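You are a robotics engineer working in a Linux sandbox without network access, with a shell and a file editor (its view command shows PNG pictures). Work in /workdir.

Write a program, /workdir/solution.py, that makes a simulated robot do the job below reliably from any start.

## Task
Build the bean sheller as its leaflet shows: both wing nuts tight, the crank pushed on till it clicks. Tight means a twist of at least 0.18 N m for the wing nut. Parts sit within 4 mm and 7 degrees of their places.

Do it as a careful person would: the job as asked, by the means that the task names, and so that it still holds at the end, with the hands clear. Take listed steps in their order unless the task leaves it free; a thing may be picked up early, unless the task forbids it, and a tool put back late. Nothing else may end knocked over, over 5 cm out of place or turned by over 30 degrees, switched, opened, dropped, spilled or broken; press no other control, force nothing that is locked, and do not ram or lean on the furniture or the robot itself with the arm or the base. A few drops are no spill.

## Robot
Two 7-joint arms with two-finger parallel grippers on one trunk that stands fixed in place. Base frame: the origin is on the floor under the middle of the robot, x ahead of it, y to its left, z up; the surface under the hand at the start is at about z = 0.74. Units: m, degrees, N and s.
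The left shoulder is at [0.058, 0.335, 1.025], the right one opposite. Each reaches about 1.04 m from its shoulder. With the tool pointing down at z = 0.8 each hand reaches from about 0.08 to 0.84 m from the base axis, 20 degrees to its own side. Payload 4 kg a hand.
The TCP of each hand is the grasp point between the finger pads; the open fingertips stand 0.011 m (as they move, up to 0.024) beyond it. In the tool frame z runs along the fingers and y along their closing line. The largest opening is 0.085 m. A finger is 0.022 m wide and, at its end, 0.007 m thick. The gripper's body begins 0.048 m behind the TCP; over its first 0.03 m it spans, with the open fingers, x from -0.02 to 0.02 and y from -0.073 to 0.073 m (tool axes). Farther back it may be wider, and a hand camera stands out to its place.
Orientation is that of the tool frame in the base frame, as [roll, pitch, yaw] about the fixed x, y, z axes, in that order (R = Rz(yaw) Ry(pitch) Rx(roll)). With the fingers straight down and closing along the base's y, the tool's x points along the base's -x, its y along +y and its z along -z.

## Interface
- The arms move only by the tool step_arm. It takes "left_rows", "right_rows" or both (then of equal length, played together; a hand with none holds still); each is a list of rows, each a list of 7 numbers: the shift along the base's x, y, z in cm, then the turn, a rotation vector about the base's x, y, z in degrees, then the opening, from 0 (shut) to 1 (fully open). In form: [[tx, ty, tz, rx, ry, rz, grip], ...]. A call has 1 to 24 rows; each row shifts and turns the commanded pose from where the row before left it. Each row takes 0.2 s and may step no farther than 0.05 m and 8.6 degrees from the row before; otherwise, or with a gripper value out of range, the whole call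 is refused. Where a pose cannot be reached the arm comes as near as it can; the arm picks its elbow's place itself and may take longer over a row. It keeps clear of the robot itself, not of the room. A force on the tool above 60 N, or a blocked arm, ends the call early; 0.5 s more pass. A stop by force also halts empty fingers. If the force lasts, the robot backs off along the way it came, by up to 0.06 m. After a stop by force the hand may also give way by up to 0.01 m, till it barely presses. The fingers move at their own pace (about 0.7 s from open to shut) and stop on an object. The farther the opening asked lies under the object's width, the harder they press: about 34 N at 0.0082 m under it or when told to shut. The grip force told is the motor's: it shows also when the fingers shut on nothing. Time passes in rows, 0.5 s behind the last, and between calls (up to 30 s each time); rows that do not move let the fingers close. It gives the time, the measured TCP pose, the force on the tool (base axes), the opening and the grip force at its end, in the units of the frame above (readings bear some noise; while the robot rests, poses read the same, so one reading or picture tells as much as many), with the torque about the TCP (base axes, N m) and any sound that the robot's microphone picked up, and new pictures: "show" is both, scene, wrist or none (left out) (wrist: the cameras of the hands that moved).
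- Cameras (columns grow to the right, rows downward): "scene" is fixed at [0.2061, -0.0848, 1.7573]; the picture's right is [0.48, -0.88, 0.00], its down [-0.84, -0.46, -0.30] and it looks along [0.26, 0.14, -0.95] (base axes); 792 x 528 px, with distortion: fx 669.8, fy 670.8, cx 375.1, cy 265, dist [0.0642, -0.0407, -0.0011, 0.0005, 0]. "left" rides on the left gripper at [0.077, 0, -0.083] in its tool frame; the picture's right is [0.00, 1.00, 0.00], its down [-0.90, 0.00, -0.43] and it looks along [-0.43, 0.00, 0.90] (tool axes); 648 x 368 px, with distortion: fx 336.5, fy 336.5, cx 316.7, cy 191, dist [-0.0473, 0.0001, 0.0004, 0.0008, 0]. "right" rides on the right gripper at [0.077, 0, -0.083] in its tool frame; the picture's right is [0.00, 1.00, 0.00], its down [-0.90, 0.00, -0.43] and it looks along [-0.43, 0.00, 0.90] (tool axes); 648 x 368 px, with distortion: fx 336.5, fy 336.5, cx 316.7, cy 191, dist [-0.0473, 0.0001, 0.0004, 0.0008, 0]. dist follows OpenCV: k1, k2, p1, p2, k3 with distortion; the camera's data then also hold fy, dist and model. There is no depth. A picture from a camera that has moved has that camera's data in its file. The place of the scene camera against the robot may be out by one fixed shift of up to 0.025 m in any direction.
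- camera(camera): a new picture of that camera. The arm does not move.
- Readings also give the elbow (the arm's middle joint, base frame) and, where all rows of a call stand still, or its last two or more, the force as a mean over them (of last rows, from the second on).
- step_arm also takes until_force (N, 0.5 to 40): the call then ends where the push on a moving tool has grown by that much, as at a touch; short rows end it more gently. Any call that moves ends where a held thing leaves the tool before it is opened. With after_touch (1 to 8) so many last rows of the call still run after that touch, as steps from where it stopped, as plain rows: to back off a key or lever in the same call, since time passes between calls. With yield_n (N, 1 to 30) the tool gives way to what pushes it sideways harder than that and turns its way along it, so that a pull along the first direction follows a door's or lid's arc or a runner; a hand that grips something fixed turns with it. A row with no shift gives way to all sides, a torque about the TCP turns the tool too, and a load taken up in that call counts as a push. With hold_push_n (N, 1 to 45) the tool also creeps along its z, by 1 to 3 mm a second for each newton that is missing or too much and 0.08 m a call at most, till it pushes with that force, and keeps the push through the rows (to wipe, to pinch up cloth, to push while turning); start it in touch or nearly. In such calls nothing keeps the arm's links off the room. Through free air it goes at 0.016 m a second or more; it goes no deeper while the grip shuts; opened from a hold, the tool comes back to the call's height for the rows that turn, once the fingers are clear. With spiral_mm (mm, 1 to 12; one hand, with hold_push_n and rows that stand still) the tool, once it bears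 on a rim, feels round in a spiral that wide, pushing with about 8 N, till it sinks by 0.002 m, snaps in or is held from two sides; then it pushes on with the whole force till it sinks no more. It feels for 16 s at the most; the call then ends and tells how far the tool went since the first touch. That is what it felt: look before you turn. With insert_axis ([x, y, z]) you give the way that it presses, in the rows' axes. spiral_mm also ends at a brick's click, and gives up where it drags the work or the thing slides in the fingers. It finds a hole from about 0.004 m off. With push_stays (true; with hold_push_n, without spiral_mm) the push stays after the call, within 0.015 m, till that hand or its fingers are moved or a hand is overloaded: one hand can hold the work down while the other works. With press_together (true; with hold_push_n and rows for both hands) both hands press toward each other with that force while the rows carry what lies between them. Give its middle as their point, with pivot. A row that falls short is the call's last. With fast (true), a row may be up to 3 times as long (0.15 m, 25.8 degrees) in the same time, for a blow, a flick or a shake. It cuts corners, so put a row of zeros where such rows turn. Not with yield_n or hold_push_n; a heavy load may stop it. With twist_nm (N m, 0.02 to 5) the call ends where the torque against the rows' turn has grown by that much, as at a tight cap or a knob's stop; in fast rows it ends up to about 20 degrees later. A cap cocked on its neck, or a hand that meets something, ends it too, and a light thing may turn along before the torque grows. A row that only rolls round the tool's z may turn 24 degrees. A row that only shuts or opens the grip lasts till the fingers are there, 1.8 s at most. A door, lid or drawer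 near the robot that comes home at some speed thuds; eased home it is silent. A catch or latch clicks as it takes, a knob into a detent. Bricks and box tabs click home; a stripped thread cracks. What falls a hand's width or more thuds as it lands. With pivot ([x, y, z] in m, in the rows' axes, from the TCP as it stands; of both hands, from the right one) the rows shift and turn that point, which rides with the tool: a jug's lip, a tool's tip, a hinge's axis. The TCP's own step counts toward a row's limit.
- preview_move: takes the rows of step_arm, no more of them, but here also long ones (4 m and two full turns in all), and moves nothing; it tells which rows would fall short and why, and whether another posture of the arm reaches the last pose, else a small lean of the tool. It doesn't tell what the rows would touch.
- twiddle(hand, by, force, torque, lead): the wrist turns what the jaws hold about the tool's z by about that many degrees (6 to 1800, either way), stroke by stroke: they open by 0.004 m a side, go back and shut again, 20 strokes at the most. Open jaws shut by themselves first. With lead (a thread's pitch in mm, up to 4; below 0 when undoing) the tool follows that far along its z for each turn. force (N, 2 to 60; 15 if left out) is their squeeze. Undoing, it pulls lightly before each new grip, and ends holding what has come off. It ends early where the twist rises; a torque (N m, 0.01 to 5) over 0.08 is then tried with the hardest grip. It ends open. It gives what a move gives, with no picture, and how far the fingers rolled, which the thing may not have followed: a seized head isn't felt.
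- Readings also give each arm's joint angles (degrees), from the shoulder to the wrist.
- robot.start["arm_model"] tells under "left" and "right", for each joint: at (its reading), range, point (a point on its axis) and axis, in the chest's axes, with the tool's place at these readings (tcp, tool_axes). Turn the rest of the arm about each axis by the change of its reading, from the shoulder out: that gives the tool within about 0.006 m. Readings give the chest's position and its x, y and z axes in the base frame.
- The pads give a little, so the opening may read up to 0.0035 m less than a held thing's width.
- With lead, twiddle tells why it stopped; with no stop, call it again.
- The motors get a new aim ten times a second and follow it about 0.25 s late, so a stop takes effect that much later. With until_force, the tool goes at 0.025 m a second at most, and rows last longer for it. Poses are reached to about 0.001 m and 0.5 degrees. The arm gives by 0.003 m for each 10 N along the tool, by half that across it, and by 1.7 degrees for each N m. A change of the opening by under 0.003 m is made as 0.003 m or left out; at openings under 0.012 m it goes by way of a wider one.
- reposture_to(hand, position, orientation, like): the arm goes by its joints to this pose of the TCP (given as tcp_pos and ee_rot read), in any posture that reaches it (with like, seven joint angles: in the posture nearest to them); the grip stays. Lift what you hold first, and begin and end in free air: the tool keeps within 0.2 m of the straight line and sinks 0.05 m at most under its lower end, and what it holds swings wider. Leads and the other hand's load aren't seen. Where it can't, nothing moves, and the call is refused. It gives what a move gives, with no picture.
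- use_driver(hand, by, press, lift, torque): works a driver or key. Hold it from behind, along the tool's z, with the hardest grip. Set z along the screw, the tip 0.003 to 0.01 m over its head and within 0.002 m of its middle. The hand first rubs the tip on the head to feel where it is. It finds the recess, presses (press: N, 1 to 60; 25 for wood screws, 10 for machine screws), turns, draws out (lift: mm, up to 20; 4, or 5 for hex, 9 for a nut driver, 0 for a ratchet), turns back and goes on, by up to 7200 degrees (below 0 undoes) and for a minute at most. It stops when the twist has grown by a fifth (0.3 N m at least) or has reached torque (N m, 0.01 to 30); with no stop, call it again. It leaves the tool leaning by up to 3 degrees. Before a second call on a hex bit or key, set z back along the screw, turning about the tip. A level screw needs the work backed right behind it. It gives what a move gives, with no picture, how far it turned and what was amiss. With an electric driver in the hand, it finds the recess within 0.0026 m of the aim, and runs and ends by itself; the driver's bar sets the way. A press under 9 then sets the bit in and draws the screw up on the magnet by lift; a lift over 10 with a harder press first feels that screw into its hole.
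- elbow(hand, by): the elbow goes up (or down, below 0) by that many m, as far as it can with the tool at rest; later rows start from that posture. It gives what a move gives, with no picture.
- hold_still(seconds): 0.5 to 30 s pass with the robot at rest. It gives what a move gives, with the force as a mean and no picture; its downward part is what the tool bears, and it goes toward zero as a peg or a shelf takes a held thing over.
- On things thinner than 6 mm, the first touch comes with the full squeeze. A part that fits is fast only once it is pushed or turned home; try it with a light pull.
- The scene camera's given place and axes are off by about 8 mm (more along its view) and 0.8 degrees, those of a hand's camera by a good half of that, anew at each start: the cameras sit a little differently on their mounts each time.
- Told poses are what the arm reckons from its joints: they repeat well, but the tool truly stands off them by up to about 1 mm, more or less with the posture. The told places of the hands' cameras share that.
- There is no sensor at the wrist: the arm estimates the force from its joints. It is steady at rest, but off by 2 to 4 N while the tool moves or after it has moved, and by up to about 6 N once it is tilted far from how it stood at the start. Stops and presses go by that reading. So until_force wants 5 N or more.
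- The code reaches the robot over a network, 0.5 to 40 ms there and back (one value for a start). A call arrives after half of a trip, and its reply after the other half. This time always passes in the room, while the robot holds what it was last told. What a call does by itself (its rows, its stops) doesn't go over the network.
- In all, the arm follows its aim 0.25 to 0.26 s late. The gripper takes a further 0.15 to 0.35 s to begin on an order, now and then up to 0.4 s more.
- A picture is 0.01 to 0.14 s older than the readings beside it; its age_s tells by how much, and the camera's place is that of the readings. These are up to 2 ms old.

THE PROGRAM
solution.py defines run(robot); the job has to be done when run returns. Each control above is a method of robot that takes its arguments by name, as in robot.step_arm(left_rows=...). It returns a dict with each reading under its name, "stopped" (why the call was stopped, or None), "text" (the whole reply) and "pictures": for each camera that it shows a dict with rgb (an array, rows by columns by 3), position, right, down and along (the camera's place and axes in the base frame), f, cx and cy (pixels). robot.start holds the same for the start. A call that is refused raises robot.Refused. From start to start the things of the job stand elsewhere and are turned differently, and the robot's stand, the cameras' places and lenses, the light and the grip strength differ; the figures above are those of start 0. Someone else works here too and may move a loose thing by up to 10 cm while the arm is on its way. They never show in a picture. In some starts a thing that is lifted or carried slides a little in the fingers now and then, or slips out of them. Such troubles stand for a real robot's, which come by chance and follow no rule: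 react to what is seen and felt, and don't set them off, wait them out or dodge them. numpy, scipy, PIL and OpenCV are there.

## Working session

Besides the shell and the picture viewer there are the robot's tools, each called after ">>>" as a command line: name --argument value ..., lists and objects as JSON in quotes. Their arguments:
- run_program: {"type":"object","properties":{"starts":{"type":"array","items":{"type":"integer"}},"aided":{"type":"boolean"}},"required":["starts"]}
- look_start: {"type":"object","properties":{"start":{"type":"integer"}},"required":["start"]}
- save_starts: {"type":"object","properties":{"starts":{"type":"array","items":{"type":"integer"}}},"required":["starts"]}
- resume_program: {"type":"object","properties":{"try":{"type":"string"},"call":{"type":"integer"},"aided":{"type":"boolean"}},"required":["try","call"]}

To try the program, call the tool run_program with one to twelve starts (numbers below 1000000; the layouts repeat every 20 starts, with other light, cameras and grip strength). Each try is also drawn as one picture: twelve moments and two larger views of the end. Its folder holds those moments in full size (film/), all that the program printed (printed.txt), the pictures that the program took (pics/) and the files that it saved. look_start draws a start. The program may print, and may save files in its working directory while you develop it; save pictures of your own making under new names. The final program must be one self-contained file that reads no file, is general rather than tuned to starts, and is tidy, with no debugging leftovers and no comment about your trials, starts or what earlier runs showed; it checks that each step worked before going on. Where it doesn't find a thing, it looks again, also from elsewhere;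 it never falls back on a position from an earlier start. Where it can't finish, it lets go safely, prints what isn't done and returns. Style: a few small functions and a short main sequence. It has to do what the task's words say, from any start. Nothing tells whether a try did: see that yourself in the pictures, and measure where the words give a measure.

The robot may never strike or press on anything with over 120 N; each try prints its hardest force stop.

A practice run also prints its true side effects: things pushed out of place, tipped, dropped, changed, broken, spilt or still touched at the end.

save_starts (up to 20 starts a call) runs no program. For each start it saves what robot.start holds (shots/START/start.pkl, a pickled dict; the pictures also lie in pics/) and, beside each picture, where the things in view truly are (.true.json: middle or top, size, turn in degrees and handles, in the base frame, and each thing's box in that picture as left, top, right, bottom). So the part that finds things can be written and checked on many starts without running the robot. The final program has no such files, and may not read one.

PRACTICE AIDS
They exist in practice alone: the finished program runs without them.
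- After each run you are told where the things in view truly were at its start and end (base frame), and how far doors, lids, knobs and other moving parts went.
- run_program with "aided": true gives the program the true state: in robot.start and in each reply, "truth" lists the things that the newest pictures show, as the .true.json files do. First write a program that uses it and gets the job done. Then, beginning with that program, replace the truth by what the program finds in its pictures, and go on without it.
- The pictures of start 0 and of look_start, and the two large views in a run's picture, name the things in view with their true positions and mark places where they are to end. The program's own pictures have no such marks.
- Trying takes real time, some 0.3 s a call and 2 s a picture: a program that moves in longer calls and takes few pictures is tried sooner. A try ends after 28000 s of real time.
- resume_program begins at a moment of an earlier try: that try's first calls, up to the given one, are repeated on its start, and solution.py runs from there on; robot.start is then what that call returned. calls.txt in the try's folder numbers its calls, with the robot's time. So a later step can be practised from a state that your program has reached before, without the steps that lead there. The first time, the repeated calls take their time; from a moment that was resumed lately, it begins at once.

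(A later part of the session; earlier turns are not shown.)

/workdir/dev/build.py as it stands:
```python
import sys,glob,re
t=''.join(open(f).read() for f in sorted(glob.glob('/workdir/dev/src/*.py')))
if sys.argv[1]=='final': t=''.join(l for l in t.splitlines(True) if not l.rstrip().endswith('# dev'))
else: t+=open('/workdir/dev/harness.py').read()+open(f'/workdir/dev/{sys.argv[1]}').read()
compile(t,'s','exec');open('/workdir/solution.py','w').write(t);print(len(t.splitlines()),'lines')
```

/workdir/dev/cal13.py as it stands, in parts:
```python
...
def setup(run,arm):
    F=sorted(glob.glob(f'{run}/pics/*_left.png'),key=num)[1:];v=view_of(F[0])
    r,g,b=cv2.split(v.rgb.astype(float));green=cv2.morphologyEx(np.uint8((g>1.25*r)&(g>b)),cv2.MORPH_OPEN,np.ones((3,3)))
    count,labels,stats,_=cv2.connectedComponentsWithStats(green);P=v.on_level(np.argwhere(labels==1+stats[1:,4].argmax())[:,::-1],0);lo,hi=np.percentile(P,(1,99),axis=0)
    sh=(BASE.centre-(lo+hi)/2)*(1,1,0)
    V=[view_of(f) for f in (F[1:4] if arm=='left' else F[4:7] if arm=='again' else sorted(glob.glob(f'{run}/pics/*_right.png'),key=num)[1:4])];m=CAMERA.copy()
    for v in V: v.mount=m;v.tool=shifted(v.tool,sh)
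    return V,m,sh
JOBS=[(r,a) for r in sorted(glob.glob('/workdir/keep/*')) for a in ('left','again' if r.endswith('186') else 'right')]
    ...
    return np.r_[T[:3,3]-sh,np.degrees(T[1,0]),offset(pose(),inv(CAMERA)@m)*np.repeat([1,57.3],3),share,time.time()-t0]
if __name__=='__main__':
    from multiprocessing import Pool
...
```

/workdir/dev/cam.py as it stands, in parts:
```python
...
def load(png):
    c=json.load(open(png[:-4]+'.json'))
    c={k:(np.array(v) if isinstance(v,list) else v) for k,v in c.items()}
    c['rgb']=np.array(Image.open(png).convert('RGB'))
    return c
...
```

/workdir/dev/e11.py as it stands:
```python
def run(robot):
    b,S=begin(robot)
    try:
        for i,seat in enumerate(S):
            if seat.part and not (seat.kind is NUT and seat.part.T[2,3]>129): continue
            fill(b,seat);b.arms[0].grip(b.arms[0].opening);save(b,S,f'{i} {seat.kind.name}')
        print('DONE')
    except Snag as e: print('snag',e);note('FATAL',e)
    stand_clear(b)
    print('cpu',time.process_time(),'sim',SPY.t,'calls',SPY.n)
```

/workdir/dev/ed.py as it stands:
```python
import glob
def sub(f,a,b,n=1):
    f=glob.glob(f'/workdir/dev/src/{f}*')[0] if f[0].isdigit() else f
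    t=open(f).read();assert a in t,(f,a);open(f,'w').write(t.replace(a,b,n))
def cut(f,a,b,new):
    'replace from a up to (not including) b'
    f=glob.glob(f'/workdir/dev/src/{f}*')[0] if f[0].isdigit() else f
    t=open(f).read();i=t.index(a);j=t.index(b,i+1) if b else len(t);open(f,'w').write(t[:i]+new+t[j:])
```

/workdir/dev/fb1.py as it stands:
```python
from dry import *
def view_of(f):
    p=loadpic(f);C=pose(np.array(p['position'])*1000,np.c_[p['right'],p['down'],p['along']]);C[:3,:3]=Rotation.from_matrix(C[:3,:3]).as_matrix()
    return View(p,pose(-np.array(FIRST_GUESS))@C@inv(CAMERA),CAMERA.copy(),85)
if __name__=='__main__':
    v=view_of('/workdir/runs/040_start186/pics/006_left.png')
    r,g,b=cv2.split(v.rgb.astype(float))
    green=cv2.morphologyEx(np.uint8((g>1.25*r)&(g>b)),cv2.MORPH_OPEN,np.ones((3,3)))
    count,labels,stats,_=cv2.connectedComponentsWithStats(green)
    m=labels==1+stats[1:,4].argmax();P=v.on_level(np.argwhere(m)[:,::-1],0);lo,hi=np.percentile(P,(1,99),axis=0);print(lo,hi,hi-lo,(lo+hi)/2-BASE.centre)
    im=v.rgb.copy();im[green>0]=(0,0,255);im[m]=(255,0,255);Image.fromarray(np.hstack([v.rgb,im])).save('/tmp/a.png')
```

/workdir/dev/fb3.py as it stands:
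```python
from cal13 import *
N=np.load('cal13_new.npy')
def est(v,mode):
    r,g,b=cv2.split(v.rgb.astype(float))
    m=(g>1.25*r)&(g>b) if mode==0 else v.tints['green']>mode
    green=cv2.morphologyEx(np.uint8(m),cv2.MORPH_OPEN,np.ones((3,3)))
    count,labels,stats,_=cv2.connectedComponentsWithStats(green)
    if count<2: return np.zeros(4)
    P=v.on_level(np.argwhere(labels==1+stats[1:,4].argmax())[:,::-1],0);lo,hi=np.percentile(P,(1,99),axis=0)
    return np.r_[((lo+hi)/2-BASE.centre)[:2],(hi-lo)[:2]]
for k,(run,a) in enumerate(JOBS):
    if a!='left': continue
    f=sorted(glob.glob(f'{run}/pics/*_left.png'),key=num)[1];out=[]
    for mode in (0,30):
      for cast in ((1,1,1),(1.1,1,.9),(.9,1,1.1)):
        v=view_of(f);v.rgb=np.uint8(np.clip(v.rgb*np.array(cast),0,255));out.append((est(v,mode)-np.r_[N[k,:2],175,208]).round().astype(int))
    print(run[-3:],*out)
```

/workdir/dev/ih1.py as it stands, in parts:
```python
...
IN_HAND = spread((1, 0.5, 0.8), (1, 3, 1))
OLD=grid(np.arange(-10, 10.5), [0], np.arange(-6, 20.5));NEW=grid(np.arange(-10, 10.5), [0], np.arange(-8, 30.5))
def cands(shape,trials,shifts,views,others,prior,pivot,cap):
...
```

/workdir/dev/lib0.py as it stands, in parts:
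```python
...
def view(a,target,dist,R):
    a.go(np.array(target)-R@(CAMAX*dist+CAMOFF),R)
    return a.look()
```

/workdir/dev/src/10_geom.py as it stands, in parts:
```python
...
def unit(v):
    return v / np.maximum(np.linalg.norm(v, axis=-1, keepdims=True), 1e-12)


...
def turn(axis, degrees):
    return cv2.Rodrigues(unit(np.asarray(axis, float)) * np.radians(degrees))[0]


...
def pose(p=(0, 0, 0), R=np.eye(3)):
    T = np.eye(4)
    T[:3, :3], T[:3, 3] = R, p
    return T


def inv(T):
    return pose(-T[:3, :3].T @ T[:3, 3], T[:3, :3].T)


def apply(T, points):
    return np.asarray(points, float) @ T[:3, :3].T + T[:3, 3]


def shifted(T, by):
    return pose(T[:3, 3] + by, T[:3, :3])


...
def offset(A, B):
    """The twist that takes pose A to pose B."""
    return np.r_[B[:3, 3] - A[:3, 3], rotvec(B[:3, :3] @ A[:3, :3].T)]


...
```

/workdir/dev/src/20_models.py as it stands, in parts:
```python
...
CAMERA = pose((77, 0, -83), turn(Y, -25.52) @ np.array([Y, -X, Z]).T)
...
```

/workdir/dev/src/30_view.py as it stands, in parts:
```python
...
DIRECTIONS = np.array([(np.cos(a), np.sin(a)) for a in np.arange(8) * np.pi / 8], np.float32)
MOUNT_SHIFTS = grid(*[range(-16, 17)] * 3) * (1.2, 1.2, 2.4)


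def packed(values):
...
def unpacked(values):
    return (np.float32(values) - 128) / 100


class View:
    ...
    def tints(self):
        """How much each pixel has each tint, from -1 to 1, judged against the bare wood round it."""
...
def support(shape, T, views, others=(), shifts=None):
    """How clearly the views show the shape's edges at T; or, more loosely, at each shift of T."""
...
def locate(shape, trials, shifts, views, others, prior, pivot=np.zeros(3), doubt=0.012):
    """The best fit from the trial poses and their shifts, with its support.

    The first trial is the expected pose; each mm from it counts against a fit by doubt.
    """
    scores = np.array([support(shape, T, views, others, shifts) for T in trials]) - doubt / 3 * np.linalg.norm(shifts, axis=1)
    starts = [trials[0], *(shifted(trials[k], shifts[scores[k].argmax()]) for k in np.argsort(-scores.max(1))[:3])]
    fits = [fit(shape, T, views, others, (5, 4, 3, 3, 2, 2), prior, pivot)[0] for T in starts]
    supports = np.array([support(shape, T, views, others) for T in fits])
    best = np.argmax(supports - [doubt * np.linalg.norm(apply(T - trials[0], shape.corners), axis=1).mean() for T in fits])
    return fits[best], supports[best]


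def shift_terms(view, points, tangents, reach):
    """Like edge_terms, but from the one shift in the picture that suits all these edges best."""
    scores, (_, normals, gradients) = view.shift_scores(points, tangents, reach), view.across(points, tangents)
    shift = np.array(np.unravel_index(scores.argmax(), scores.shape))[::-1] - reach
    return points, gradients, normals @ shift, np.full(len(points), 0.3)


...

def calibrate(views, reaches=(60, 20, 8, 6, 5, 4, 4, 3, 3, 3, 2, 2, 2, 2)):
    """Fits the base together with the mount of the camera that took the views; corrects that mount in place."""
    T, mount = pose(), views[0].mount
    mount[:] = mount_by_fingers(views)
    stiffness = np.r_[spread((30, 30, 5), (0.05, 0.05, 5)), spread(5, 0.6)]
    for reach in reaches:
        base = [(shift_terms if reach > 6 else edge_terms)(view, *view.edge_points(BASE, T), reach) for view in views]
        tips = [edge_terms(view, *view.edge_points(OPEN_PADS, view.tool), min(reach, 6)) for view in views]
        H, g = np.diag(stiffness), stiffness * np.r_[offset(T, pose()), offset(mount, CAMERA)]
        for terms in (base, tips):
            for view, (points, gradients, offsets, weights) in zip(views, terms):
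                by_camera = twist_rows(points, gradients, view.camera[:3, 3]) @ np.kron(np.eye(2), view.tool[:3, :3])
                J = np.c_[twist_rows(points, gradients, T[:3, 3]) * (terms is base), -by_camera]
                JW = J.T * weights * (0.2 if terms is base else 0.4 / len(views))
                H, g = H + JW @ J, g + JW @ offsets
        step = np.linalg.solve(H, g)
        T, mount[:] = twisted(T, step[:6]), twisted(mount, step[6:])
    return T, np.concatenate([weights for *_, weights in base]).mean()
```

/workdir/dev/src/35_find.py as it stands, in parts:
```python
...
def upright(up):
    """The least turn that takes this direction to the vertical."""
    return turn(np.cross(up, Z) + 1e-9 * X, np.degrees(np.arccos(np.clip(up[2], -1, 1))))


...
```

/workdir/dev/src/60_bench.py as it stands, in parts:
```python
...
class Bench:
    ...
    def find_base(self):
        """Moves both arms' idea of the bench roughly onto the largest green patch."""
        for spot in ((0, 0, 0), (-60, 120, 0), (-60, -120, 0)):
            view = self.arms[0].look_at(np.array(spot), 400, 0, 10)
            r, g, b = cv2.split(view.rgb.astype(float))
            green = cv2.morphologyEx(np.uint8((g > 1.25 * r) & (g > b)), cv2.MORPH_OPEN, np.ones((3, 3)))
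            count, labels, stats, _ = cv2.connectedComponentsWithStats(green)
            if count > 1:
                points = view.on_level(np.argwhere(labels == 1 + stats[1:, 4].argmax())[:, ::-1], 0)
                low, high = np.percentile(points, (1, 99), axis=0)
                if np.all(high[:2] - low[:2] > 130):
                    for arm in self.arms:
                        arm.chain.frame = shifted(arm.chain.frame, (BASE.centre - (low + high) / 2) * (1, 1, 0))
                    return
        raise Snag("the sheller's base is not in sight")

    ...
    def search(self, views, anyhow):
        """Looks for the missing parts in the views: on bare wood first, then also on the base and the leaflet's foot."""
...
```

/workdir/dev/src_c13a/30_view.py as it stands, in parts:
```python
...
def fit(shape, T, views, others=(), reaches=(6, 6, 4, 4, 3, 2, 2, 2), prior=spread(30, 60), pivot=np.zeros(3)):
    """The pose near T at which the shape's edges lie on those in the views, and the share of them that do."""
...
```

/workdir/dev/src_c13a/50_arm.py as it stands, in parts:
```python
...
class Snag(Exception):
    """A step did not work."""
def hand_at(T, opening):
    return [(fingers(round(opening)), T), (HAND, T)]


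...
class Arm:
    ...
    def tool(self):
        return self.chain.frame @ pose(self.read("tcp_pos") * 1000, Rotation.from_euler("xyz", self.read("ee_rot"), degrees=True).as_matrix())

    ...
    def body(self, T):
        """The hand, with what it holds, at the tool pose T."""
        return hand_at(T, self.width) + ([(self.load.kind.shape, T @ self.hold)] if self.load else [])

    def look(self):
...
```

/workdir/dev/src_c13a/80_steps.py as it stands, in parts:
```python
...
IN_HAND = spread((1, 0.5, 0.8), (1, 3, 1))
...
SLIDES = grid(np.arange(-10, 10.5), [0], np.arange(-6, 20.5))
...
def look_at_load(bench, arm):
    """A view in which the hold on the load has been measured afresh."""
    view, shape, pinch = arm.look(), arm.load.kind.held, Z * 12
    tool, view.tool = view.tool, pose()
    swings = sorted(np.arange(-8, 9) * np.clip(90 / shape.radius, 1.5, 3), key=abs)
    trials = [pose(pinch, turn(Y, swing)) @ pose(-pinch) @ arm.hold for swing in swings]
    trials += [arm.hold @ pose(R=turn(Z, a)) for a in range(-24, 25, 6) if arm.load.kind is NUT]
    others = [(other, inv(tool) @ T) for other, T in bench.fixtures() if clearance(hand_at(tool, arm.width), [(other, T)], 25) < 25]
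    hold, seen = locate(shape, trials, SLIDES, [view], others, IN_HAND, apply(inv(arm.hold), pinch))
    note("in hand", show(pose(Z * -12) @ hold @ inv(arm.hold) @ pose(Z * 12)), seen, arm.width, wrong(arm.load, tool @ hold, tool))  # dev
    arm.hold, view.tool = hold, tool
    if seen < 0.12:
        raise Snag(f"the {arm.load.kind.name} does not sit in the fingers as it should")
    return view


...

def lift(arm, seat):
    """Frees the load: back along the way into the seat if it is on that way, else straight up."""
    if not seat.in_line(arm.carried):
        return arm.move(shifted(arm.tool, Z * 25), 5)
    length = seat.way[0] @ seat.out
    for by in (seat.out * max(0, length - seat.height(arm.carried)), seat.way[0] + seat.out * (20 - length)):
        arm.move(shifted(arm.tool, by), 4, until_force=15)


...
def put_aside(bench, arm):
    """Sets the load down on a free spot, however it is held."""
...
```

```bash
cd /workdir/dev; python3 - <<'E'
from ed import *
sub('60','''            r, g, b = cv2.split(view.rgb.astype(float))
            green = cv2.morphologyEx(np.uint8((g > 1.25 * r) & (g > b)), cv2.MORPH_OPEN, np.ones((3, 3)))
''','''            green = cv2.morphologyEx(np.uint8(unpacked(view.tints["green"]) > -0.9), cv2.MORPH_OPEN, np.ones((3, 3)))
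''')
E
sed -i 's/for mode in (0,30)/for mode in (38,)/' fb3.py; python3 fb3.py | cut -c1-20 | tr '\n' ' '; cat > cal13c.py <<'E'
from cal13 import *
def pert(a):
    k,j=a;out=[]
    for reaches in ((60, 20, 8, 6, 5, 4, 4, 3, 3, 3, 2, 2, 2, 2),(60,20,12,8,*np.repeat([6,5,4,3,2],4))):
        rng=np.random.default_rng(k);V,m,sh=setup(*j);m[:]=m@pose(rng.uniform(-1,1,3)*(9,9,16),turn(rng.normal(size=3),1.0));e=rng.uniform(-1,1,3)*(32,32,0)
        for v in V: v.tool=shifted(v.tool,e)
        T,share=calibrate(V,reaches);out.append(np.r_[T[:3,3]-sh-e,np.degrees(T[1,0]),offset(pose(),inv(CAMERA)@m)*np.repeat([1,57.3],3),share])
    return out
if __name__=='__main__':
    from multiprocessing import Pool
    cv2.setNumThreads(1)
    with Pool(2) as p: R=np.array(p.map(pert,list(enumerate(JOBS))))-np.load('cal13_new.npy')[:,None,:11]
    for r in R:
        if np.abs(r).max()>.25: print(*r)
E
time python3 cal13c.py
```

```text
161 [-3  1 -5 -5] [- 164 [-2  3 -4 -5] [- 166 [-3  4 -2 -3] [- 168 [-2 -1 -1  0] [- 171 [ 0 -1 -2 -1] [  174 [-1 -4 -5 -5] [- 177 [-1  3 -4 -4] [- 186 [ 7 -1  5  5] [  189 [-3 -7 -6 -6] [- 191 [-4  1 -7 -8] [- 193 [-9  0 -5 -6] [- 195 [-2  0 -5 -6] [- 196 [ 1  0 -6 -6] [  198 [-3 -2 -4 -5] [- 199 [ 2 -6 -4 -4] [  [ 0.39 -0.41 -0.86 -0.12  1.22  0.72  1.48  0.13 -0.25  0.04 -0.02] [-0.    0.   -0.01  0.   -0.    0.   -0.    0.    0.   -0.    0.  ]
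[ 0.05 -0.2   0.49  0.07 -0.08 -0.14  0.07 -0.08  0.02 -0.04 -0.02] [-0.    0.01 -0.01 -0.    0.01  0.   -0.    0.   -0.    0.   -0.  ]
[-1.23  1.03  0.53 -0.73 -0.62 -0.09 -0.09 -0.1   0.35 -0.02 -0.3 ] [-0.  0. -0. -0.  0.  0. -0.  0. -0.  0.  0.]
[ 0.04 -0.13  0.3   0.01  0.01 -0.09  0.06 -0.05 -0.    0.01 -0.01] [-0.  0. -0. -0.  0.  0. -0.  0. -0.  0.  0.]
[-0.02 -0.18  2.48 -0.   -0.13 -0.65  0.29 -0.37  0.04 -0.05 -0.14] [-0.01  0.   -0.2  -0.02  0.02  0.05 -0.01  0.03 -0.    0.01  0.  ]
[-1.14  0.66  1.16 -0.63 -0.41 -0.42  0.29 -0.22  0.24  0.02 -0.24] [-0.   -0.   -0.01 -0.    0.   -0.    0.    0.   -0.    0.    0.  ]
[-0.11 -0.22 -0.75 -0.1   0.12 -0.83  1.54 -0.07 -0.04  0.05 -0.  ] [-0.  0. -0.  0. -0.  0. -0.  0.  0. -0.  0.]
[ 0.54  0.5   5.67 -0.14 -0.15 -1.66  0.76 -0.9   0.1   0.06 -0.22] [ 0.   -0.    0.01  0.   -0.   -0.    0.   -0.   -0.   -0.   -0.  ]
[ 0.03 -0.29  0.72  0.23 -0.05 -0.17  0.07 -0.09  0.02 -0.02 -0.1 ] [-0. -0.  0.  0. -0.  0. -0.  0. -0. -0. -0.]
real	1m28.601s
user	2m39.884s
sys	0m8.875s
```

```bash
cd /workdir/dev; python3 - <<'E'
from ed import *
sub('30','reaches=(60, 20, 8, 6, 5, 4, 4, 3, 3, 3, 2, 2, 2, 2)','reaches=(60, 20, 12, 8, *np.repeat([6, 5, 4, 3, 2], 4))')
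cut('30','    The first trial is the expected pose;','def shift_terms(','''    The first trial is the expected pose; each mm from it counts against a fit by doubt, up to MOST_DOUBT.
    """
    scores = np.array([support(shape, T, views, others, shifts) for T in trials]) - np.minimum(doubt * np.linalg.norm(shifts, axis=1), MOST_DOUBT) / 3
    starts = [trials[0], *(shifted(trials[k], shifts[scores[k].argmax()]) for k in np.argsort(-scores.max(1))[:3])]
    fits = [fit(shape, T, views, others, (5, 4, 3, 3, 2, 2), prior, pivot)[0] for T in starts]
    supports = np.array([support(shape, T, views, others) for T in fits])
    distances = np.array([np.linalg.norm(apply(T - trials[0], shape.corners), axis=1).mean() for T in fits])
    best = np.argmax(supports - np.minimum(doubt * distances, MOST_DOUBT))
    return fits[best], supports[best]


''')
sub('30','''(1.2, 1.2, 2.4)
''','''(1.2, 1.2, 2.4)
MOST_DOUBT = 0.12
''')
sub('80','np.arange(-6, 20.5))','np.arange(-8, 30.5))')
sub('80','''    hold, seen = locate(shape, trials, SLIDES, [view], others, IN_HAND, apply(inv(arm.hold), pinch))
''','''    downhill = SLIDES @ upright(unit(-tool[2, :3] * (1, 0, 1)))
    hold, seen = locate(shape, trials, downhill, [view], others, IN_HAND, apply(inv(arm.hold), pinch))
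''')
sub('80','''    arm.hold, view.tool = hold, tool
    if seen < 0.12:
        raise Snag(f"the {arm.load.kind.name} does not sit in the fingers as it should")
''','''    if seen < 0.12:
        raise Snag(f"the {arm.load.kind.name} does not sit in the fingers as it should")
    arm.hold, view.tool = hold, tool
''')
sub('80','''            lift(arm, seat)
            put_aside(bench, arm)
''','''            lift(arm, seat)
            with suppress(Snag):
                look_at_load(bench, arm)
            put_aside(bench, arm)
''')
sub('50','''        """The hand, with what it holds, at the tool pose T."""
        return hand_at(T, self.width) + ([(self.load.kind.shape, T @ self.hold)] if self.load else [])
''','''        """The hand at the tool pose T, with what it holds and the room that this would take up if it slid down."""
        return hand_at(T, self.width) + [(self.load.kind.shape, shifted(T @ self.hold, -Z * sag)) for sag in (0, 15) if self.load]
''')
E
cd ../runs; python3 - <<'E'
import glob,re,numpy as np,collections
D=collections.defaultdict(list)
for f in sorted(glob.glob('0[23]*/log.txt')):
    for l in open(f):
        if '] move' in l: last=re.search(r'(True|False) ([a-z ]+) [\d.]+$',l.strip());last=last.group(2) if last else None
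        if 'in hand' in l and last: D[last].append(float(l.split('in hand')[1].split(']')[1].split()[0]))
for k,v in D.items(): print(k,len(v),np.sort(v)[:6],np.median(v))
E
cd ../dev; sed -n 30,80p dry.py
```

```text
side frame 125 [0.17 0.36 0.37 0.38 0.38 0.39] 0.47
brass bearing 108 [0.34 0.34 0.34 0.35 0.35 0.35] 0.42
black roller 54 [0.33 0.33 0.34 0.35 0.35 0.35] 0.38
white bearing 108 [0.33 0.36 0.36 0.37 0.37 0.37] 0.455
white roller 49 [0.27 0.31 0.32 0.32 0.34 0.34] 0.38
black bearing 94 [0.25 0.26 0.26 0.27 0.27 0.27] 0.355
red buffer 100 [0.33 0.35 0.35 0.35 0.36 0.36] 0.43
pod pan 47 [0.27 0.29 0.29 0.29 0.29 0.3 ] 0.35
feed chute 47 [0.35 0.38 0.39 0.39 0.4  0.4 ] 0.44
top plate 47 [0.47 0.47 0.48 0.48 0.49 0.49] 0.55
wing nut 172 [0.2  0.24 0.31 0.31 0.32 0.32] 0.38
gear guard 66 [0.36 0.37 0.38 0.38 0.38 0.39] 0.46499999999999997
crank 52 [0.4  0.41 0.42 0.43 0.45 0.45] 0.48
    cal=pickle.load(open('cal.pkl','rb'))
    for a in b.arms: a.chain.frame=inv(cal[run,a.name][0])
    b.leaflet=pickle.load(open('leaf.pkl','rb'))[run];K={k.name:k for k in KIT}
    b.parts=[Part(K[f[0]],levelled(K[f[0]],f[1])) for f in pickle.load(open(f'found_{run[-7:]}.pkl','rb'))]
    for a in b.arms: a.park()
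    tl=lambda T:int(round(np.degrees(np.arccos(np.clip(-T[2,2],-1,1)))))
    for seat in seats():
        if ONLY and seat.kind.name not in ONLY:
            p=b.loose(seat.kind)[0];p.T,p.seat=seat.T,seat;continue
        for k in range(7):
            t0=time.time()
            try: m=next_move(b,seat,b.loose(seat.kind))
            except Snag as e:
                out.append(f'  FAIL {e}');p=b.loose(seat.kind)[0];p.T,p.seat=seat.T,seat;break
            a=m.arm;err=''
            if not m.end:
                try:
                    a.grip(m.start.opening);a.travel(backed(m.start.tool,HOVER),m.start.reach(a)[1]);a.move(m.start.tool)
                    R.w=m.start.width;a.grip(0);a.load,a.hold=m.part,inv(m.start.tool)@m.start.part;a.move(shifted(a.tool,Z*25));m.part.moved=True
                    kind=m.part.kind;goals=[(c,T@A) for c,T in spot_goals(b,a.load,kind.rests) for A in kind.alike]+[(c+3,T) for c,T in spot_goals(b,a.load,[a.carried[2,:3]])]
                    e=best_site(a,sites(kind,goals,inv(a.hold),a.width,b.solids(),LIFT,.5),np.inf)[1];top=shifted(e.tool,Z*35);a.travel(top,a.reach([top,e.tool])[1]);a.move(e.tool);m.part.T=e.part
                except (Snag,TypeError) as x: err='SNAG '+str(x)
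                a.load=None;R.w=0;a.grip(m.start.opening);a.move(backed(a.tool,HOVER));H=inv(m.start.part)@m.start.tool
                out.append(f"  ROUGH {m.part.kind.name} {a.name[0]} cost {m.cost:.1f} room {m.start.room} w {m.start.width:.1f} lean {tl(m.start.tool)} z {m.start.tool[:3,2].round(2)} tip {backed(H,-tip_reach(m.start.width))[:3,3].round()} to {m.part.centre.round()} up {m.part.T[2,:3].round(1)} {time.time()-t0:.1f}s {err}");continue
            try:
                a.grip(m.start.opening);a.travel(backed(m.start.tool,HOVER),m.start.reach(a)[1]);a.move(m.start.tool)
                R.w=m.start.width;a.grip(0);a.load,a.hold=m.part,inv(m.start.tool)@m.start.part;a.move(shifted(a.tool,Z*25))
                G=seat.T@inv(seat.T)@m.end.tool
                top=shifted(m.end.tool,(seat.way[0]+seat.out*20-Z*seat.height(m.end.part)) if m.seat else Z*30)
                j=a.reach([top,m.end.tool])[1];a.travel(top,m.end.reach(a)[1] if j is None else j);a.move(m.end.tool)
            except Snag as e: err='SNAG '+str(e)
            a.load=None;R.w=0;m.part.T,m.part.seat=m.end.part,m.seat
            if m.seat: m.part.T=shifted(m.end.part,-Z*(seat.height(m.end.part)+6.5*(seat.kind is NUT)))
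            a.grip(m.end.opening)
            if not err: a.move(backed(a.tool,HOVER))
            H=inv(m.start.part)@m.start.tool
            out.append(f"  {seat.kind.name:14s}{a.name[0]} cost {m.cost:4.1f} ({m.start.room[0]:.1f} {m.end.room[0]:.1f}) w {m.start.width} open {m.start.opening} {m.end.opening} lean {tl(m.start.tool)} {tl(m.end.tool)} tip {backed(H,-tip_reach(m.start.width))[:3,3].round()} "+(f"fall {seat.height(m.end.part):.0f}" if m.seat else f"spot {m.end.part[:2,3].round()}")+f" {time.time()-t0:.1f}s {err}")
            if m.seat: break
            if k==6: out.append('  FAIL loop');m.part.T,m.part.seat=seat.T,seat
    return '\n'.join([f'{run[-7:]} sim {R.t:.0f} cpu {time.time()-t00:.0f} swings {R.k} max {R.m.round()}']+out)
if __name__=='__main__':
    from multiprocessing import Pool
    cv2.setNumThreads(1)
    with Pool(2) as p:
        for t in p.imap(one,[int(a) for a in sys.argv[1:]]): print(t,flush=True)
```

```bash
cd /workdir/dev; python3 - <<'E'
from ed import *
sub('80','if seen < 0.12:','if seen < 0.18:')
E
python3 build.py final; python3 lint.py; awk 'length>150' ../solution.py; rm -rf /tmp/drysrc; python3 build.py e11.py; (nice -n 19 python3 dry.py $(seq 0 19) > /tmp/dry13.txt 2>&1 &) ; sleep 20
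```

```text
2037 lines
unused global run
2136 lines
```

>>> run_program --starts '[186,189,171,166]' --aided true

```text
start 186: the program ran to its end; ended at 2978 s after 1269 calls; force stops 0; side effects: none; picture: runs/042_start186/film.png
truly, at the start (base frame, m): side frame middle [0.673, 0.23, 0.811], turned -90.0 degrees; brass bearing middle [0.656, -0.074, 0.76], turned 163.0 degrees; white bearing middle [0.677, -0.137, 0.767], turned 71.0 degrees; black bearing middle [0.769, -0.186, 0.752], turned 107.0 degrees; red buffer middle [0.638, -0.293, 0.76], turned -90.0 degrees; side frame middle [0.673, 0.29, 0.811], turned -90.0 degrees; brass bearing middle [0.69, -0.252, 0.76], turned -179.0 degrees; white bearing middle [0.767, -0.29, 0.755], turned 36.0 degrees; black bearing middle [0.748, -0.234, 0.752], turned -85.0 degrees; red buffer middle [0.625, -0.13, 0.76], turned -8.0 degrees; black roller middle [0.578, 0.347, 0.772], turned 0.0 degrees; white roller middle [0.508, 0.336, 0.772], turned 0.0 degrees; feed chute middle [0.77, 0.419, 0.774], turned -145.0 degrees; gear guard middle [0.764, 0.318, 0.795], turned -110.0 degrees; top plate middle [0.433, 0.335, 0.765], turned -90.0 degrees; pod pan middle [0.403, 0.135, 0.765], turned -1.0 degrees
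truly, at the end (base frame, m): side frame middle [0.605, 0.102, 0.825], turned -90.0 degrees; brass bearing middle [0.605, -0.022, 0.814], turned -89.0 degrees; white bearing middle [0.605, -0.023, 0.837], turned 90.0 degrees; black bearing middle [0.605, -0.023, 0.865], turned 90.0 degrees; red buffer middle [0.605, 0.102, 0.876], turned -150.0 degrees; side frame middle [0.606, -0.023, 0.825], turned 91.0 degrees; black bearing middle [0.605, 0.101, 0.865], turned -90.0 degrees; black roller middle [0.605, 0.051, 0.822], turned 0.0 degrees; white roller middle [0.605, 0.041, 0.853], turned 0.0 degrees; feed chute middle [0.557, 0.039, 0.8], turned -90.0 degrees; gear guard middle [0.605, 0.14, 0.821], turned -90.0 degrees; top plate middle [0.605, 0.038, 0.888], turned -90.0 degrees; pod pan middle [0.671, 0.038, 0.779], turned 90.0 degrees; wing nut middle [0.585, -0.023, 0.902], turned 133.0 degrees; wing nut middle [0.625, 0.101, 0.902], turned 1.0 degrees; sheller crank middle [0.607, -0.076, 0.828], turned 0.0 degrees
The gear guard needs another try: the gear guard has left the fingers.
DONE
cpu 549.692056253 sim 2977.6 calls 1269

start 189: the program ran to its end; ended at 3559 s after 1428 calls; force stops 0; side effects: none; picture: runs/042_start189/film.png
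truly, at the start (base frame, m): side frame middle [0.623, 0.28, 0.811], turned -90.0 degrees; brass bearing middle [0.582, -0.116, 0.76], turned -117.0 degrees; white bearing middle [0.708, -0.151, 0.752], turned -21.0 degrees; black bearing middle [0.636, -0.133, 0.764], turned 86.0 degrees; red buffer middle [0.634, -0.176, 0.76], turned 71.0 degrees; side frame middle [0.623, 0.34, 0.811], turned -90.0 degrees; brass bearing middle [0.575, -0.048, 0.76], turned 20.0 degrees; white bearing middle [0.593, -0.232, 0.767], turned -103.0 degrees; black bearing middle [0.728, -0.177, 0.752], turned 29.0 degrees; red buffer middle [0.69, -0.269, 0.748], turned 48.0 degrees; black roller middle [0.527, 0.397, 0.772], turned 0.0 degrees; white roller middle [0.457, 0.386, 0.772], turned 0.0 degrees; feed chute middle [0.73, 0.436, 0.774], turned 42.0 degrees; gear guard middle [0.753, 0.349, 0.762], turned -97.0 degrees; top plate middle [0.383, 0.385, 0.765], turned -90.0 degrees; pod pan middle [0.378, 0.024, 0.765], turned 79.0 degrees
truly, at the end (base frame, m): side frame middle [0.555, 0.027, 0.825], turned 90.0 degrees; brass bearing middle [0.555, 0.152, 0.814], turned -90.0 degrees; white bearing middle [0.556, 0.027, 0.837], turned 90.0 degrees; black bearing middle [0.556, 0.151, 0.865], turned 90.0 degrees; red buffer middle [0.555, 0.15, 0.876], turned -55.0 degrees; side frame middle [0.555, 0.151, 0.825], turned 90.0 degrees; white bearing middle [0.556, 0.151, 0.837], turned -90.0 degrees; black bearing middle [0.556, 0.027, 0.865], turned -90.0 degrees; red buffer middle [0.556, 0.027, 0.876], turned -135.0 degrees; black roller middle [0.555, 0.101, 0.822], turned 0.0 degrees; white roller middle [0.556, 0.09, 0.853], turned 0.0 degrees; feed chute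 middle [0.506, 0.089, 0.8], turned -90.0 degrees; gear guard middle [0.555, 0.19, 0.821], turned -90.0 degrees; top plate middle [0.555, 0.09, 0.888], turned -91.0 degrees; pod pan middle [0.621, 0.088, 0.779], turned -90.0 degrees; wing nut middle [0.534, 0.027, 0.902], turned -36.0 degrees
The brass bearing needs another try: the brass bearing has left the fingers.
The red buffer needs another try: the red buffer has left the fingers.
The wing nut needs another try: the wing nut has left the fingers.
DONE
cpu 666.243481012 sim 3559.5 calls 1428

start 171: the program ran to its end; ended at 4761 s after 1613 calls; force stops 0; side effects: bs guard on the floor; picture: runs/042_start171/film.png
truly, at the start (base frame, m): side frame middle [0.623, 0.18, 0.811], turned -90.0 degrees; brass bearing middle [0.635, -0.164, 0.76], turned 170.0 degrees; white bearing middle [0.604, -0.271, 0.767], turned -47.0 degrees; black bearing middle [0.657, -0.259, 0.764], turned 18.0 degrees; red buffer middle [0.638, -0.375, 0.76], turned -90.0 degrees; side frame middle [0.623, 0.24, 0.811], turned -90.0 degrees; brass bearing middle [0.696, -0.37, 0.748], turned 8.0 degrees; white bearing middle [0.608, -0.216, 0.767], turned 89.0 degrees; black bearing middle [0.576, -0.315, 0.764], turned -90.0 degrees; red buffer middle [0.598, -0.355, 0.76], turned -73.0 degrees; black roller middle [0.527, 0.297, 0.772], turned 0.0 degrees; white roller middle [0.457, 0.286, 0.772], turned 0.0 degrees; feed chute middle [0.626, 0.385, 0.786], turned -90.0 degrees; gear guard middle [0.787, 0.271, 0.753], turned -156.0 degrees; top plate middle [0.383, 0.285, 0.765], turned -90.0 degrees; pod pan middle [0.382, 0.053, 0.765], turned 95.0 degrees
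truly, at the end (base frame, m): side frame middle [0.553, 0.053, 0.825], turned -90.0 degrees; brass bearing middle [0.554, 0.053, 0.814], turned -90.0 degrees; white bearing middle [0.552, -0.072, 0.837], turned 90.0 degrees; black bearing middle [0.554, 0.053, 0.865], turned -90.0 degrees; red buffer middle [0.554, 0.054, 0.876], turned -63.0 degrees; side frame middle [0.552, -0.073, 0.825], turned 90.0 degrees; white bearing middle [0.554, 0.053, 0.837], turned 90.0 degrees; black bearing middle [0.553, -0.072, 0.865], turned -90.0 degrees; red buffer middle [0.553, -0.072, 0.876], turned 138.0 degrees; black roller middle [0.553, 0.001, 0.822], turned 179.0 degrees; white roller middle [0.553, -0.009, 0.853], turned -1.0 degrees; feed chute middle [0.504, -0.011, 0.8], turned -90.0 degrees; gear guard middle [0.182, -0.199, 0.013], turned -172.0 degrees; top plate middle [0.553, -0.009, 0.888], turned -90.0 degrees; pod pan middle [0.618, -0.011, 0.779], turned -90.0 degrees; wing nut middle [0.533, -0.072, 0.902], turned 137.0 degrees
The white bearing needs another try: stopped (right hand): the held thing left the tool; the commanded pose is now the measured one.
The top plate needs another try: the top plate has left the fingers.
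The wing nut needs another try: the wing nut is not between the fingers as planned.
The wing nut needs another try: stopped (right hand): the held thing left the tool; the commanded pose is now the measured one.
The wing nut needs another try: the wing nut has left the fingers.
The gear guard needs another try: stopped (right hand): the held thing left the tool; the commanded pose is now the measured one.
snag the gear guard cannot be found
cpu 850.955420872 sim 4760.6 calls 1613

start 166: the program ran to its end; ended at 3734 s after 1457 calls; force stops 0; side effects: none; picture: runs/042_start166/film.png
truly, at the start (base frame, m): side frame middle [0.673, 0.23, 0.811], turned -90.0 degrees; brass bearing middle [0.656, -0.074, 0.76], turned 163.0 degrees; white bearing middle [0.677, -0.137, 0.767], turned 71.0 degrees; black bearing middle [0.769, -0.186, 0.752], turned 107.0 degrees; red buffer middle [0.638, -0.293, 0.76], turned -90.0 degrees; side frame middle [0.673, 0.29, 0.811], turned -90.0 degrees; brass bearing middle [0.69, -0.252, 0.76], turned -179.0 degrees; white bearing middle [0.767, -0.29, 0.755], turned 36.0 degrees; black bearing middle [0.748, -0.234, 0.752], turned -85.0 degrees; red buffer middle [0.625, -0.13, 0.76], turned -8.0 degrees; black roller middle [0.578, 0.347, 0.772], turned 0.0 degrees; white roller middle [0.508, 0.336, 0.772], turned 0.0 degrees; feed chute middle [0.77, 0.419, 0.774], turned -145.0 degrees; gear guard middle [0.764, 0.318, 0.795], turned -110.0 degrees; top plate middle [0.433, 0.335, 0.765], turned -90.0 degrees; pod pan middle [0.403, 0.135, 0.765], turned -1.0 degrees
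truly, at the end (base frame, m): side frame middle [0.604, -0.023, 0.825], turned 91.0 degrees; black bearing middle [0.604, 0.101, 0.865], turned 90.0 degrees; red buffer middle [0.605, 0.102, 0.876], turned 114.0 degrees; side frame middle [0.604, 0.102, 0.825], turned -90.0 degrees; black roller middle [0.604, 0.051, 0.822], turned 0.0 degrees; white roller middle [0.604, 0.041, 0.853], turned 0.0 degrees; feed chute middle [0.555, 0.039, 0.8], turned -90.0 degrees; gear guard middle [0.605, 0.14, 0.821], turned -90.0 degrees; top plate middle [0.605, 0.038, 0.888], turned -90.0 degrees; pod pan middle [0.671, 0.038, 0.779], turned 90.0 degrees; wing nut middle [0.624, 0.101, 0.902], turned -45.0 degrees; wing nut middle [0.584, -0.023, 0.902], turned -46.0 degrees; sheller crank middle [0.605, -0.076, 0.828], turned 0.0 degrees
The wing nut needs another look: there is no way to take it as it seems to lie.
The wing nut needs another try: the wing nut is not where it was.
DONE
cpu 1230.15073419 sim 3733.5 calls 1457
```

```bash
cd /workdir; for r in runs/042_*; do mkdir -p keep/$(basename $r); cp -r $r/* keep/$(basename $r)/; done; grep -n -A30 "saved 16" runs/042_start171/log.txt | cut -c1-230; echo; grep -n -A22 "saved 14" runs/042_start166/log.txt | cut -c1-230; grep -c . /tmp/dry13.txt; grep "SNAG\|FAIL\|LIMIT\|Error" /tmp/dry13.txt; grep -c sim /tmp/dry13.txt
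```

```text
363:[1309 3468s] == saved 16 wing nut
364-[1317 3505s] studied gear guard 1723.87 0.36 [-0.33 -0.19 -0.83] TRUE [-0.7  0.2 -0.1] tilt 90 vs 89
365-[1317 3505s] move gear guard left 23.7 [263.93 275.45  -0.68 170.96 -15.49  44.96] [-160.    -29.59   11.34  110.4  -110.4    29.58] False gear guard 44
366-[1322 3547s] before grasp [-0.11  0.14 -0.37 -0.08  0.03 -0.03] 0.34 TRUE [-0.6  0.1  0.3] tilt 90 vs 89
367-[1329 3556s] gripped 44.1 37.2 [ 2.1 -2.2 -3.7] [-0.26 -0.17 -0.05 -0.29 -0.21  0.  ]
368-[1331 3558s] in hand [ 0.18  0.02 -0.38  0.04  2.2  -0.01] 0.35 44.1 TRUE [-0.3 -0.2 -1.3] tilt 90 vs 88
369-[1335 3574s] set down [-0.31 -0.33  0.26 -0.1   0.04  0.06] [ 0.7  0.2 -2.7]
370-[1342 3606s] studied gear guard 1929.92 0.43 [-0.27 -0.1   0.12] TRUE [-0.2 -0.2 -0.1] tilt 90 vs 90
371-[1342 3606s] move gear guard right 11.1 [-159.73  -50.71   12.85 -110.68  110.41   29.27] [-150.46  -99.54   92.37  -46.7  -112.74  -26.96] False gear guard 44
372-[1348 3643s] before grasp [-1.43  1.46 -0.24  0.34  0.15  0.13] 0.41 TRUE [ 1.1 -1.6  0.4] tilt 90 vs 90
373-[1355 3652s] gripped 44.1 36.7 [0.4 0.1 0.8] [ 0.06  0.55 -0.41 -0.13 -0.28  0.39]
374-[1357 3654s] in hand [-0.69 -0.13  0.33  0.29  0.19 -0.08] 0.42 44.1 TRUE [ 2.6 -1.2 -1.6] tilt 90 vs 90
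375-[1359 3657s] refused 3 [ 20.  24.   2. 121. -53.  38. -64.] [ -2.  44.  -8.  85. -37.  95. 141.]
376-[1362 3679s] SNAG stopped (right hand): the held thing left the tool; the commanded pose is now the measured one
377-[1374 3724s] base [ 0.04  0.09  0.22  0.01 -0.   -0.12] 0.43
378-[1422 3921s] base [ 0.04  0.15  0.4   0.02  0.01 -0.17] 0.43
379-[1471 4138s] base [-0.    0.21  0.33  0.01  0.01 -0.11] 0.42
380-[1520 4356s] base [-0.14  0.27  0.32  0.01  0.   -0.13] 0.43
381-[1569 4574s] base [ 0.04  0.4   0.32  0.02 -0.   -0.11] 0.42
382-[1610 4754s] FATAL the gear guard cannot be found

235:[714 1680s] == saved 14 top plate
236-[722 1704s] studied wing nut 271.62 0.3 [ 1.46 16.97 -1.78] 
237-[722 1704s] move wing nut right 13.6 [-136.43 -342.21    9.93  -95.21  104.93   39.44] [-155.25 -105.39   10.91  -83.11 -112.62  -34.42] False wing nut 35.3
238-[727 1725s] before grasp [-0.05 -1.1   0.12  0.11 -0.32  0.73] 0.22 
239-[730 1732s] skim 1.35 [-0.3 -3.9  1.7]
240-[735 1737s] gripped 35.3 33.1 [ 0.4 -3.1 -0.5] [-0.01  0.37 -0.22  0.08 -0.22 -0.23]
241-[737 1739s] in hand [ 0.23 -0.01  0.16 -0.   -1.12  0.41] 0.36 35.3 
242-[741 1758s] set down [ 0.12 -0.57  2.32 -0.14 -0.07  0.04] [ 0.1 -3.8  0.3]
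243-[752 1800s] studied wing nut 284.29 0.33 [ 0.22  0.04 -0.12] 
244-[752 1800s] move wing nut left 1.8 [-160.7   -89.3    16.39 -127.28 -127.01   -0.2 ] [  20.     62.    161.91  127.28 -127.28    0.  ] True wing nut 35.3
245-[760 1831s] before grasp [-0.11  0.58 -0.11 -0.01 -0.02 -0.16] 0.39 TRUE [-0.2 -0.4 -0.5] tilt 0 vs 0
246-[767 1841s] gripped 35.6 33.7 [-0.2 -2.4  0.4] [ 0.68  0.13 -0.31 -0.03 -0.1  -0.19]
247-[769 1842s] in hand [-0.41 -0.03  0.67  0.03  0.03 -0.03] 0.44 35.6 TRUE [-0.6  0.  -0.4] tilt 0 vs 0
248-[773 1858s] in hand [-0.02 -0.06  0.04 -0.03  0.07  0.03] 0.4 35.6 TRUE [ 0.5  0.2 -0.6] tilt 0 vs 0
249-[773 1858s] base seen [ 0.54  0.03  0.53  0.05 -0.06  0.17]
250-[780 1866s] sink [-0.57  0.95 -0.82 -0.04  0.25  0.13] [-1.2 -3.2  0.1]
251-[780 1866s] let go [-0.57  0.95 -0.82 -0.04  0.25  0.13] [-1.2 -3.2  0.1]
252-[786 1881s] seated [-0.09  0.13 -0.55  0.2   0.41 -0.02] 0.36 -0.42 
253-[796 1906s] wings 4.0 [ 0.3 -1.   2.7] 143.15
254-[805 1924s] wings 4.0 [ 1.8 -2.2 -1.2] 142.65
255-[814 1940s] wings 4.0 [-0.7 -1.9  1.4] 142.15
256-[823 1955s] wings 4.0 [-0.9 -1.2 -0.8] 141.65
257-[832 1970s] wings 4.0 [ 0.5 -2.8  1. ] 141.15
496
  wing nut      l cost 30.0 (2.2 1.0) w 35.3 open 51.3 51.3 lean 45 43 tip [-0. -0.  8.] spot [-160.   90.] 10.1s SNAG no clear way for the left hand
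20
```

```bash
cd /workdir/runs; sed -n '1356,1363p' 042_start171/texts.txt | cut -c1-260; grep -n -A22 "saved 15" 042_start166/log.txt | cut -c1-230; grep -h -B0 "SNAG.*left the" 0*/log.txt | wc -l; grep -B12 -A5 "SNAG" /tmp/dry13.txt | cut -c1-170
```

```text
1356 step_arm right {} | right joints allow a turn about the tool's z of: [140.0, -360.0] [0.393, -0.0618, 0.8041] [1.2, 0.5, -1.5] [-0.12, 0.13, -0.07] 0.0441 37.5
1357 camera right {} | taken None None None None None
1358 step_arm right {} | right joints allow a turn about the tool's z of: [120.0, -360.0] [0.3935, -0.0619, 0.8842] [-1.3, 1.0, -1.9] [-0.3, -0.21, -0.21] 0.0441 37.0
1360 reposture_to right {} |  [0.398, -0.0508, 0.9218] [0.6, -0.2, -1.4] [-0.08, 0.07, 0.0] 0.0441 36.7
1361 reposture_to right {} | heard: thud, thud / stopped (right hand): the held thing left the tool; the commanded pose is now the measured one [0.4044, -0.1081, 0.9737] [-0.1, 1.0, -1.8] [0.06, 0.16, 0.08] 0.0347 0.0
1362 reposture_to right {} | heard: thud [0.3938, -0.0621, 0.8842] [1.2, 1.2, 1.1] [-0.37, 0.17, 0.2] 0.0347 0.1
1363 camera right {} | taken None None None None None
1364 step_arm right {} | right joints allow a turn about the tool's z of: [120.0, -360.0] [0.3931, -0.0625, 0.8838] [1.9, 1.0, 0.7] [-0.32, 0.39, 0.26] 0.0507 0.1
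272:[915 2121s] == saved 15 wing nut
273-[923 2156s] base [-0.4   0.23  0.03  0.02 -0.   -0.04] 0.42
274-[964 2362s] found wing nut [147.45 235.49 -14.34 110.39  55.87  31.82] 0.13 
275-[972 2416s] studied wing nut 128.43 0.14 [-27.92 -32.4  -60.18] TRUE [-143.8 -162.6  153.6] tilt 0 vs 84
276-[972 2416s] move wing nut left 1.9 [ 153.36  254.15   77.31 -131.89 -101.2   -23.26] None False gear guard 43.23
277-[977 2446s] before grasp [-0.14 -0.69  0.   -0.03 -0.01  0.17] 0.59 TRUE [ 0.1  0.7 -1.1] tilt 0 vs 0
278-[984 2456s] gripped 44.3 41.8 [-2.  -1.2 -0.4] [-0.08 -0.3  -0.97 -0.2   0.14  0.07]
279-[989 2472s] set down [ 0.52 -0.11  0.48  0.08 -0.06 -0.4 ] [-1.8 -1.5  1.7]
280-[1001 2514s] studied wing nut 138.18 0.13 [6.3  5.88 0.71] TRUE [-143.6 -163.4  154. ] tilt 0 vs 89
281-[1001 2514s] move wing nut left 10.1 [142.68 226.08   1.34 177.27   0.    31.26] None False wing nut 18.93
282-[1006 2550s] before grasp [-1.66 -0.37  0.01 -0.01  0.01  7.11] 0.04 TRUE [-143.1 -163.   154. ] tilt 0 vs 89
283-[1006 2550s] SNAG the wing nut is not where it was
284-[1016 2582s] base [-0.15  0.04  0.03  0.02  0.   -0.06] 0.42
285-[1026 2607s] gone wing nut
286-[1026 2607s] found wing nut [-63.09  35.24  -5.62  86.28 -31.3  -14.87] 0.13 TRUE [ 87.8  35.1 141.9] tilt 0 vs 89
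287-[1033 2647s] studied wing nut 0 0 False 
288-[1040 2664s] base [-0.1  -0.11 -0.2   0.01  0.02  0.05] 0.43
289-[1046 2680s] found wing nut [139.89 228.71  -2.66 116.66  35.42  20.28] 0.14 TRUE [-124.5 -159.9  143.6] tilt 0 vs 59
290-[1052 2725s] studied wing nut 133.48 0.11 [   0.15   -0.03 -134.73] TRUE [-132.7 -157.4  155.6] tilt 0 vs 59
291-[1059 2744s] base [-0.2  -0.02 -0.3   0.    0.03  0.07] 0.42
292-[1107 2942s] base [-0.15 -0.45 -0.12  0.02  0.02  0.07] 0.42
293-[1147 3096s] found wing nut [-158.14 -303.01   -7.43  -11.33 -116.99 -114.43] 0.33 
294-[1151 3138s] studied wing nut 279.65 0.31 [ 0.33  0.09 -0.83] 
191
  white roller  l cost  2.1 (0.0 0.0) w 30 open 46 46 lean 0 0 tip [ -0.   6. -14.] fall 0 3.1s 
  black bearing r cost  5.1 (0.0 1.2) w 24 open 40 40 lean 0 0 tip [0. 0. 6.] fall 6 6.2s 
  black bearing r cost  4.1 (0.0 0.7) w 24 open 40 40 lean 0 0 tip [0. 0. 5.] fall 6 0.7s 
  red buffer    r cost  6.3 (0.0 2.8) w 16 open 32 32 lean 0 0 tip [ 0. -0. 10.] fall 6 2.6s 
  red buffer    r cost  6.4 (0.0 2.8) w 16 open 32 32 lean 0 0 tip [-0. -0. 10.] fall 6 1.9s 
  pod pan       r cost  5.1 (0.0 1.1) w 3 open 19 19 lean 0 0 tip [26.  0.  8.] fall 0 0.9s 
  feed chute    l cost  1.3 (0.0 0.1) w 56 open 72 72 lean 1 0 tip [-0. -0. 48.] fall 0 1.6s 
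  top plate     l cost  6.0 (0.9 0.0) w 56 open 72 72 lean 15 15 tip [-0. -2. -3.] fall 0 3.2s 
  wing nut      l cost 17.7 (2.2 2.1) w 35.3 open 51.3 51.3 lean 0 1 tip [-0. -5. 16.] spot [-167.   83.] 23.8s 
  wing nut      l cost 12.1 (2.2 1.2) w 35.3 open 51.3 51.3 lean 45 45 tip [-0. -0.  8.] spot [-160.   90.] 5.3s 
  wing nut      l cost  1.9 (0.0 0.0) w 35.3 open 51.3 51.3 lean 0 0 tip [ 0. -0.  6.] fall 0 1.4s 
  ROUGH wing nut r cost 4.2 room (np.float32(1.7216625), np.float64(36.124830750830064)) w 20.1 lean 0 z [-0.  0. -1.] tip [-5. -4.  9.] to [-160.    0.   -6.] up [0.4 0.
  wing nut      l cost 30.0 (2.2 1.0) w 35.3 open 51.3 51.3 lean 45 43 tip [-0. -0.  8.] spot [-160.   90.] 10.1s SNAG no clear way for the left hand
  wing nut      r cost  1.7 (0.0 0.0) w 35.3 open 51.3 51.3 lean 0 0 tip [ 0. -0.  6.] fall 0 0.9s 
  gear guard    l cost 16.4 (0.0 0.0) w 44 open 60 60 lean 0 0 tip [ 0.  4. 98.] spot [-160.  -55.] 70.2s 
  gear guard    l cost 13.8 (0.9 0.0) w 44 open 60 60 lean 30 60 tip [ 0.  3. 95.] spot [-162.   88.] 7.1s 
  gear guard    r cost  0.9 (0.0 0.0) w 44 open 60 60 lean 0 0 tip [ 0. -2. 84.] fall 0 2.1s 
  crank         l cost 14.5 (0.6 0.6) w 6 open 22 22 lean 15 15 tip [-24. -19.  -3.] spot [-168.  -24.] 11.3s 
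```

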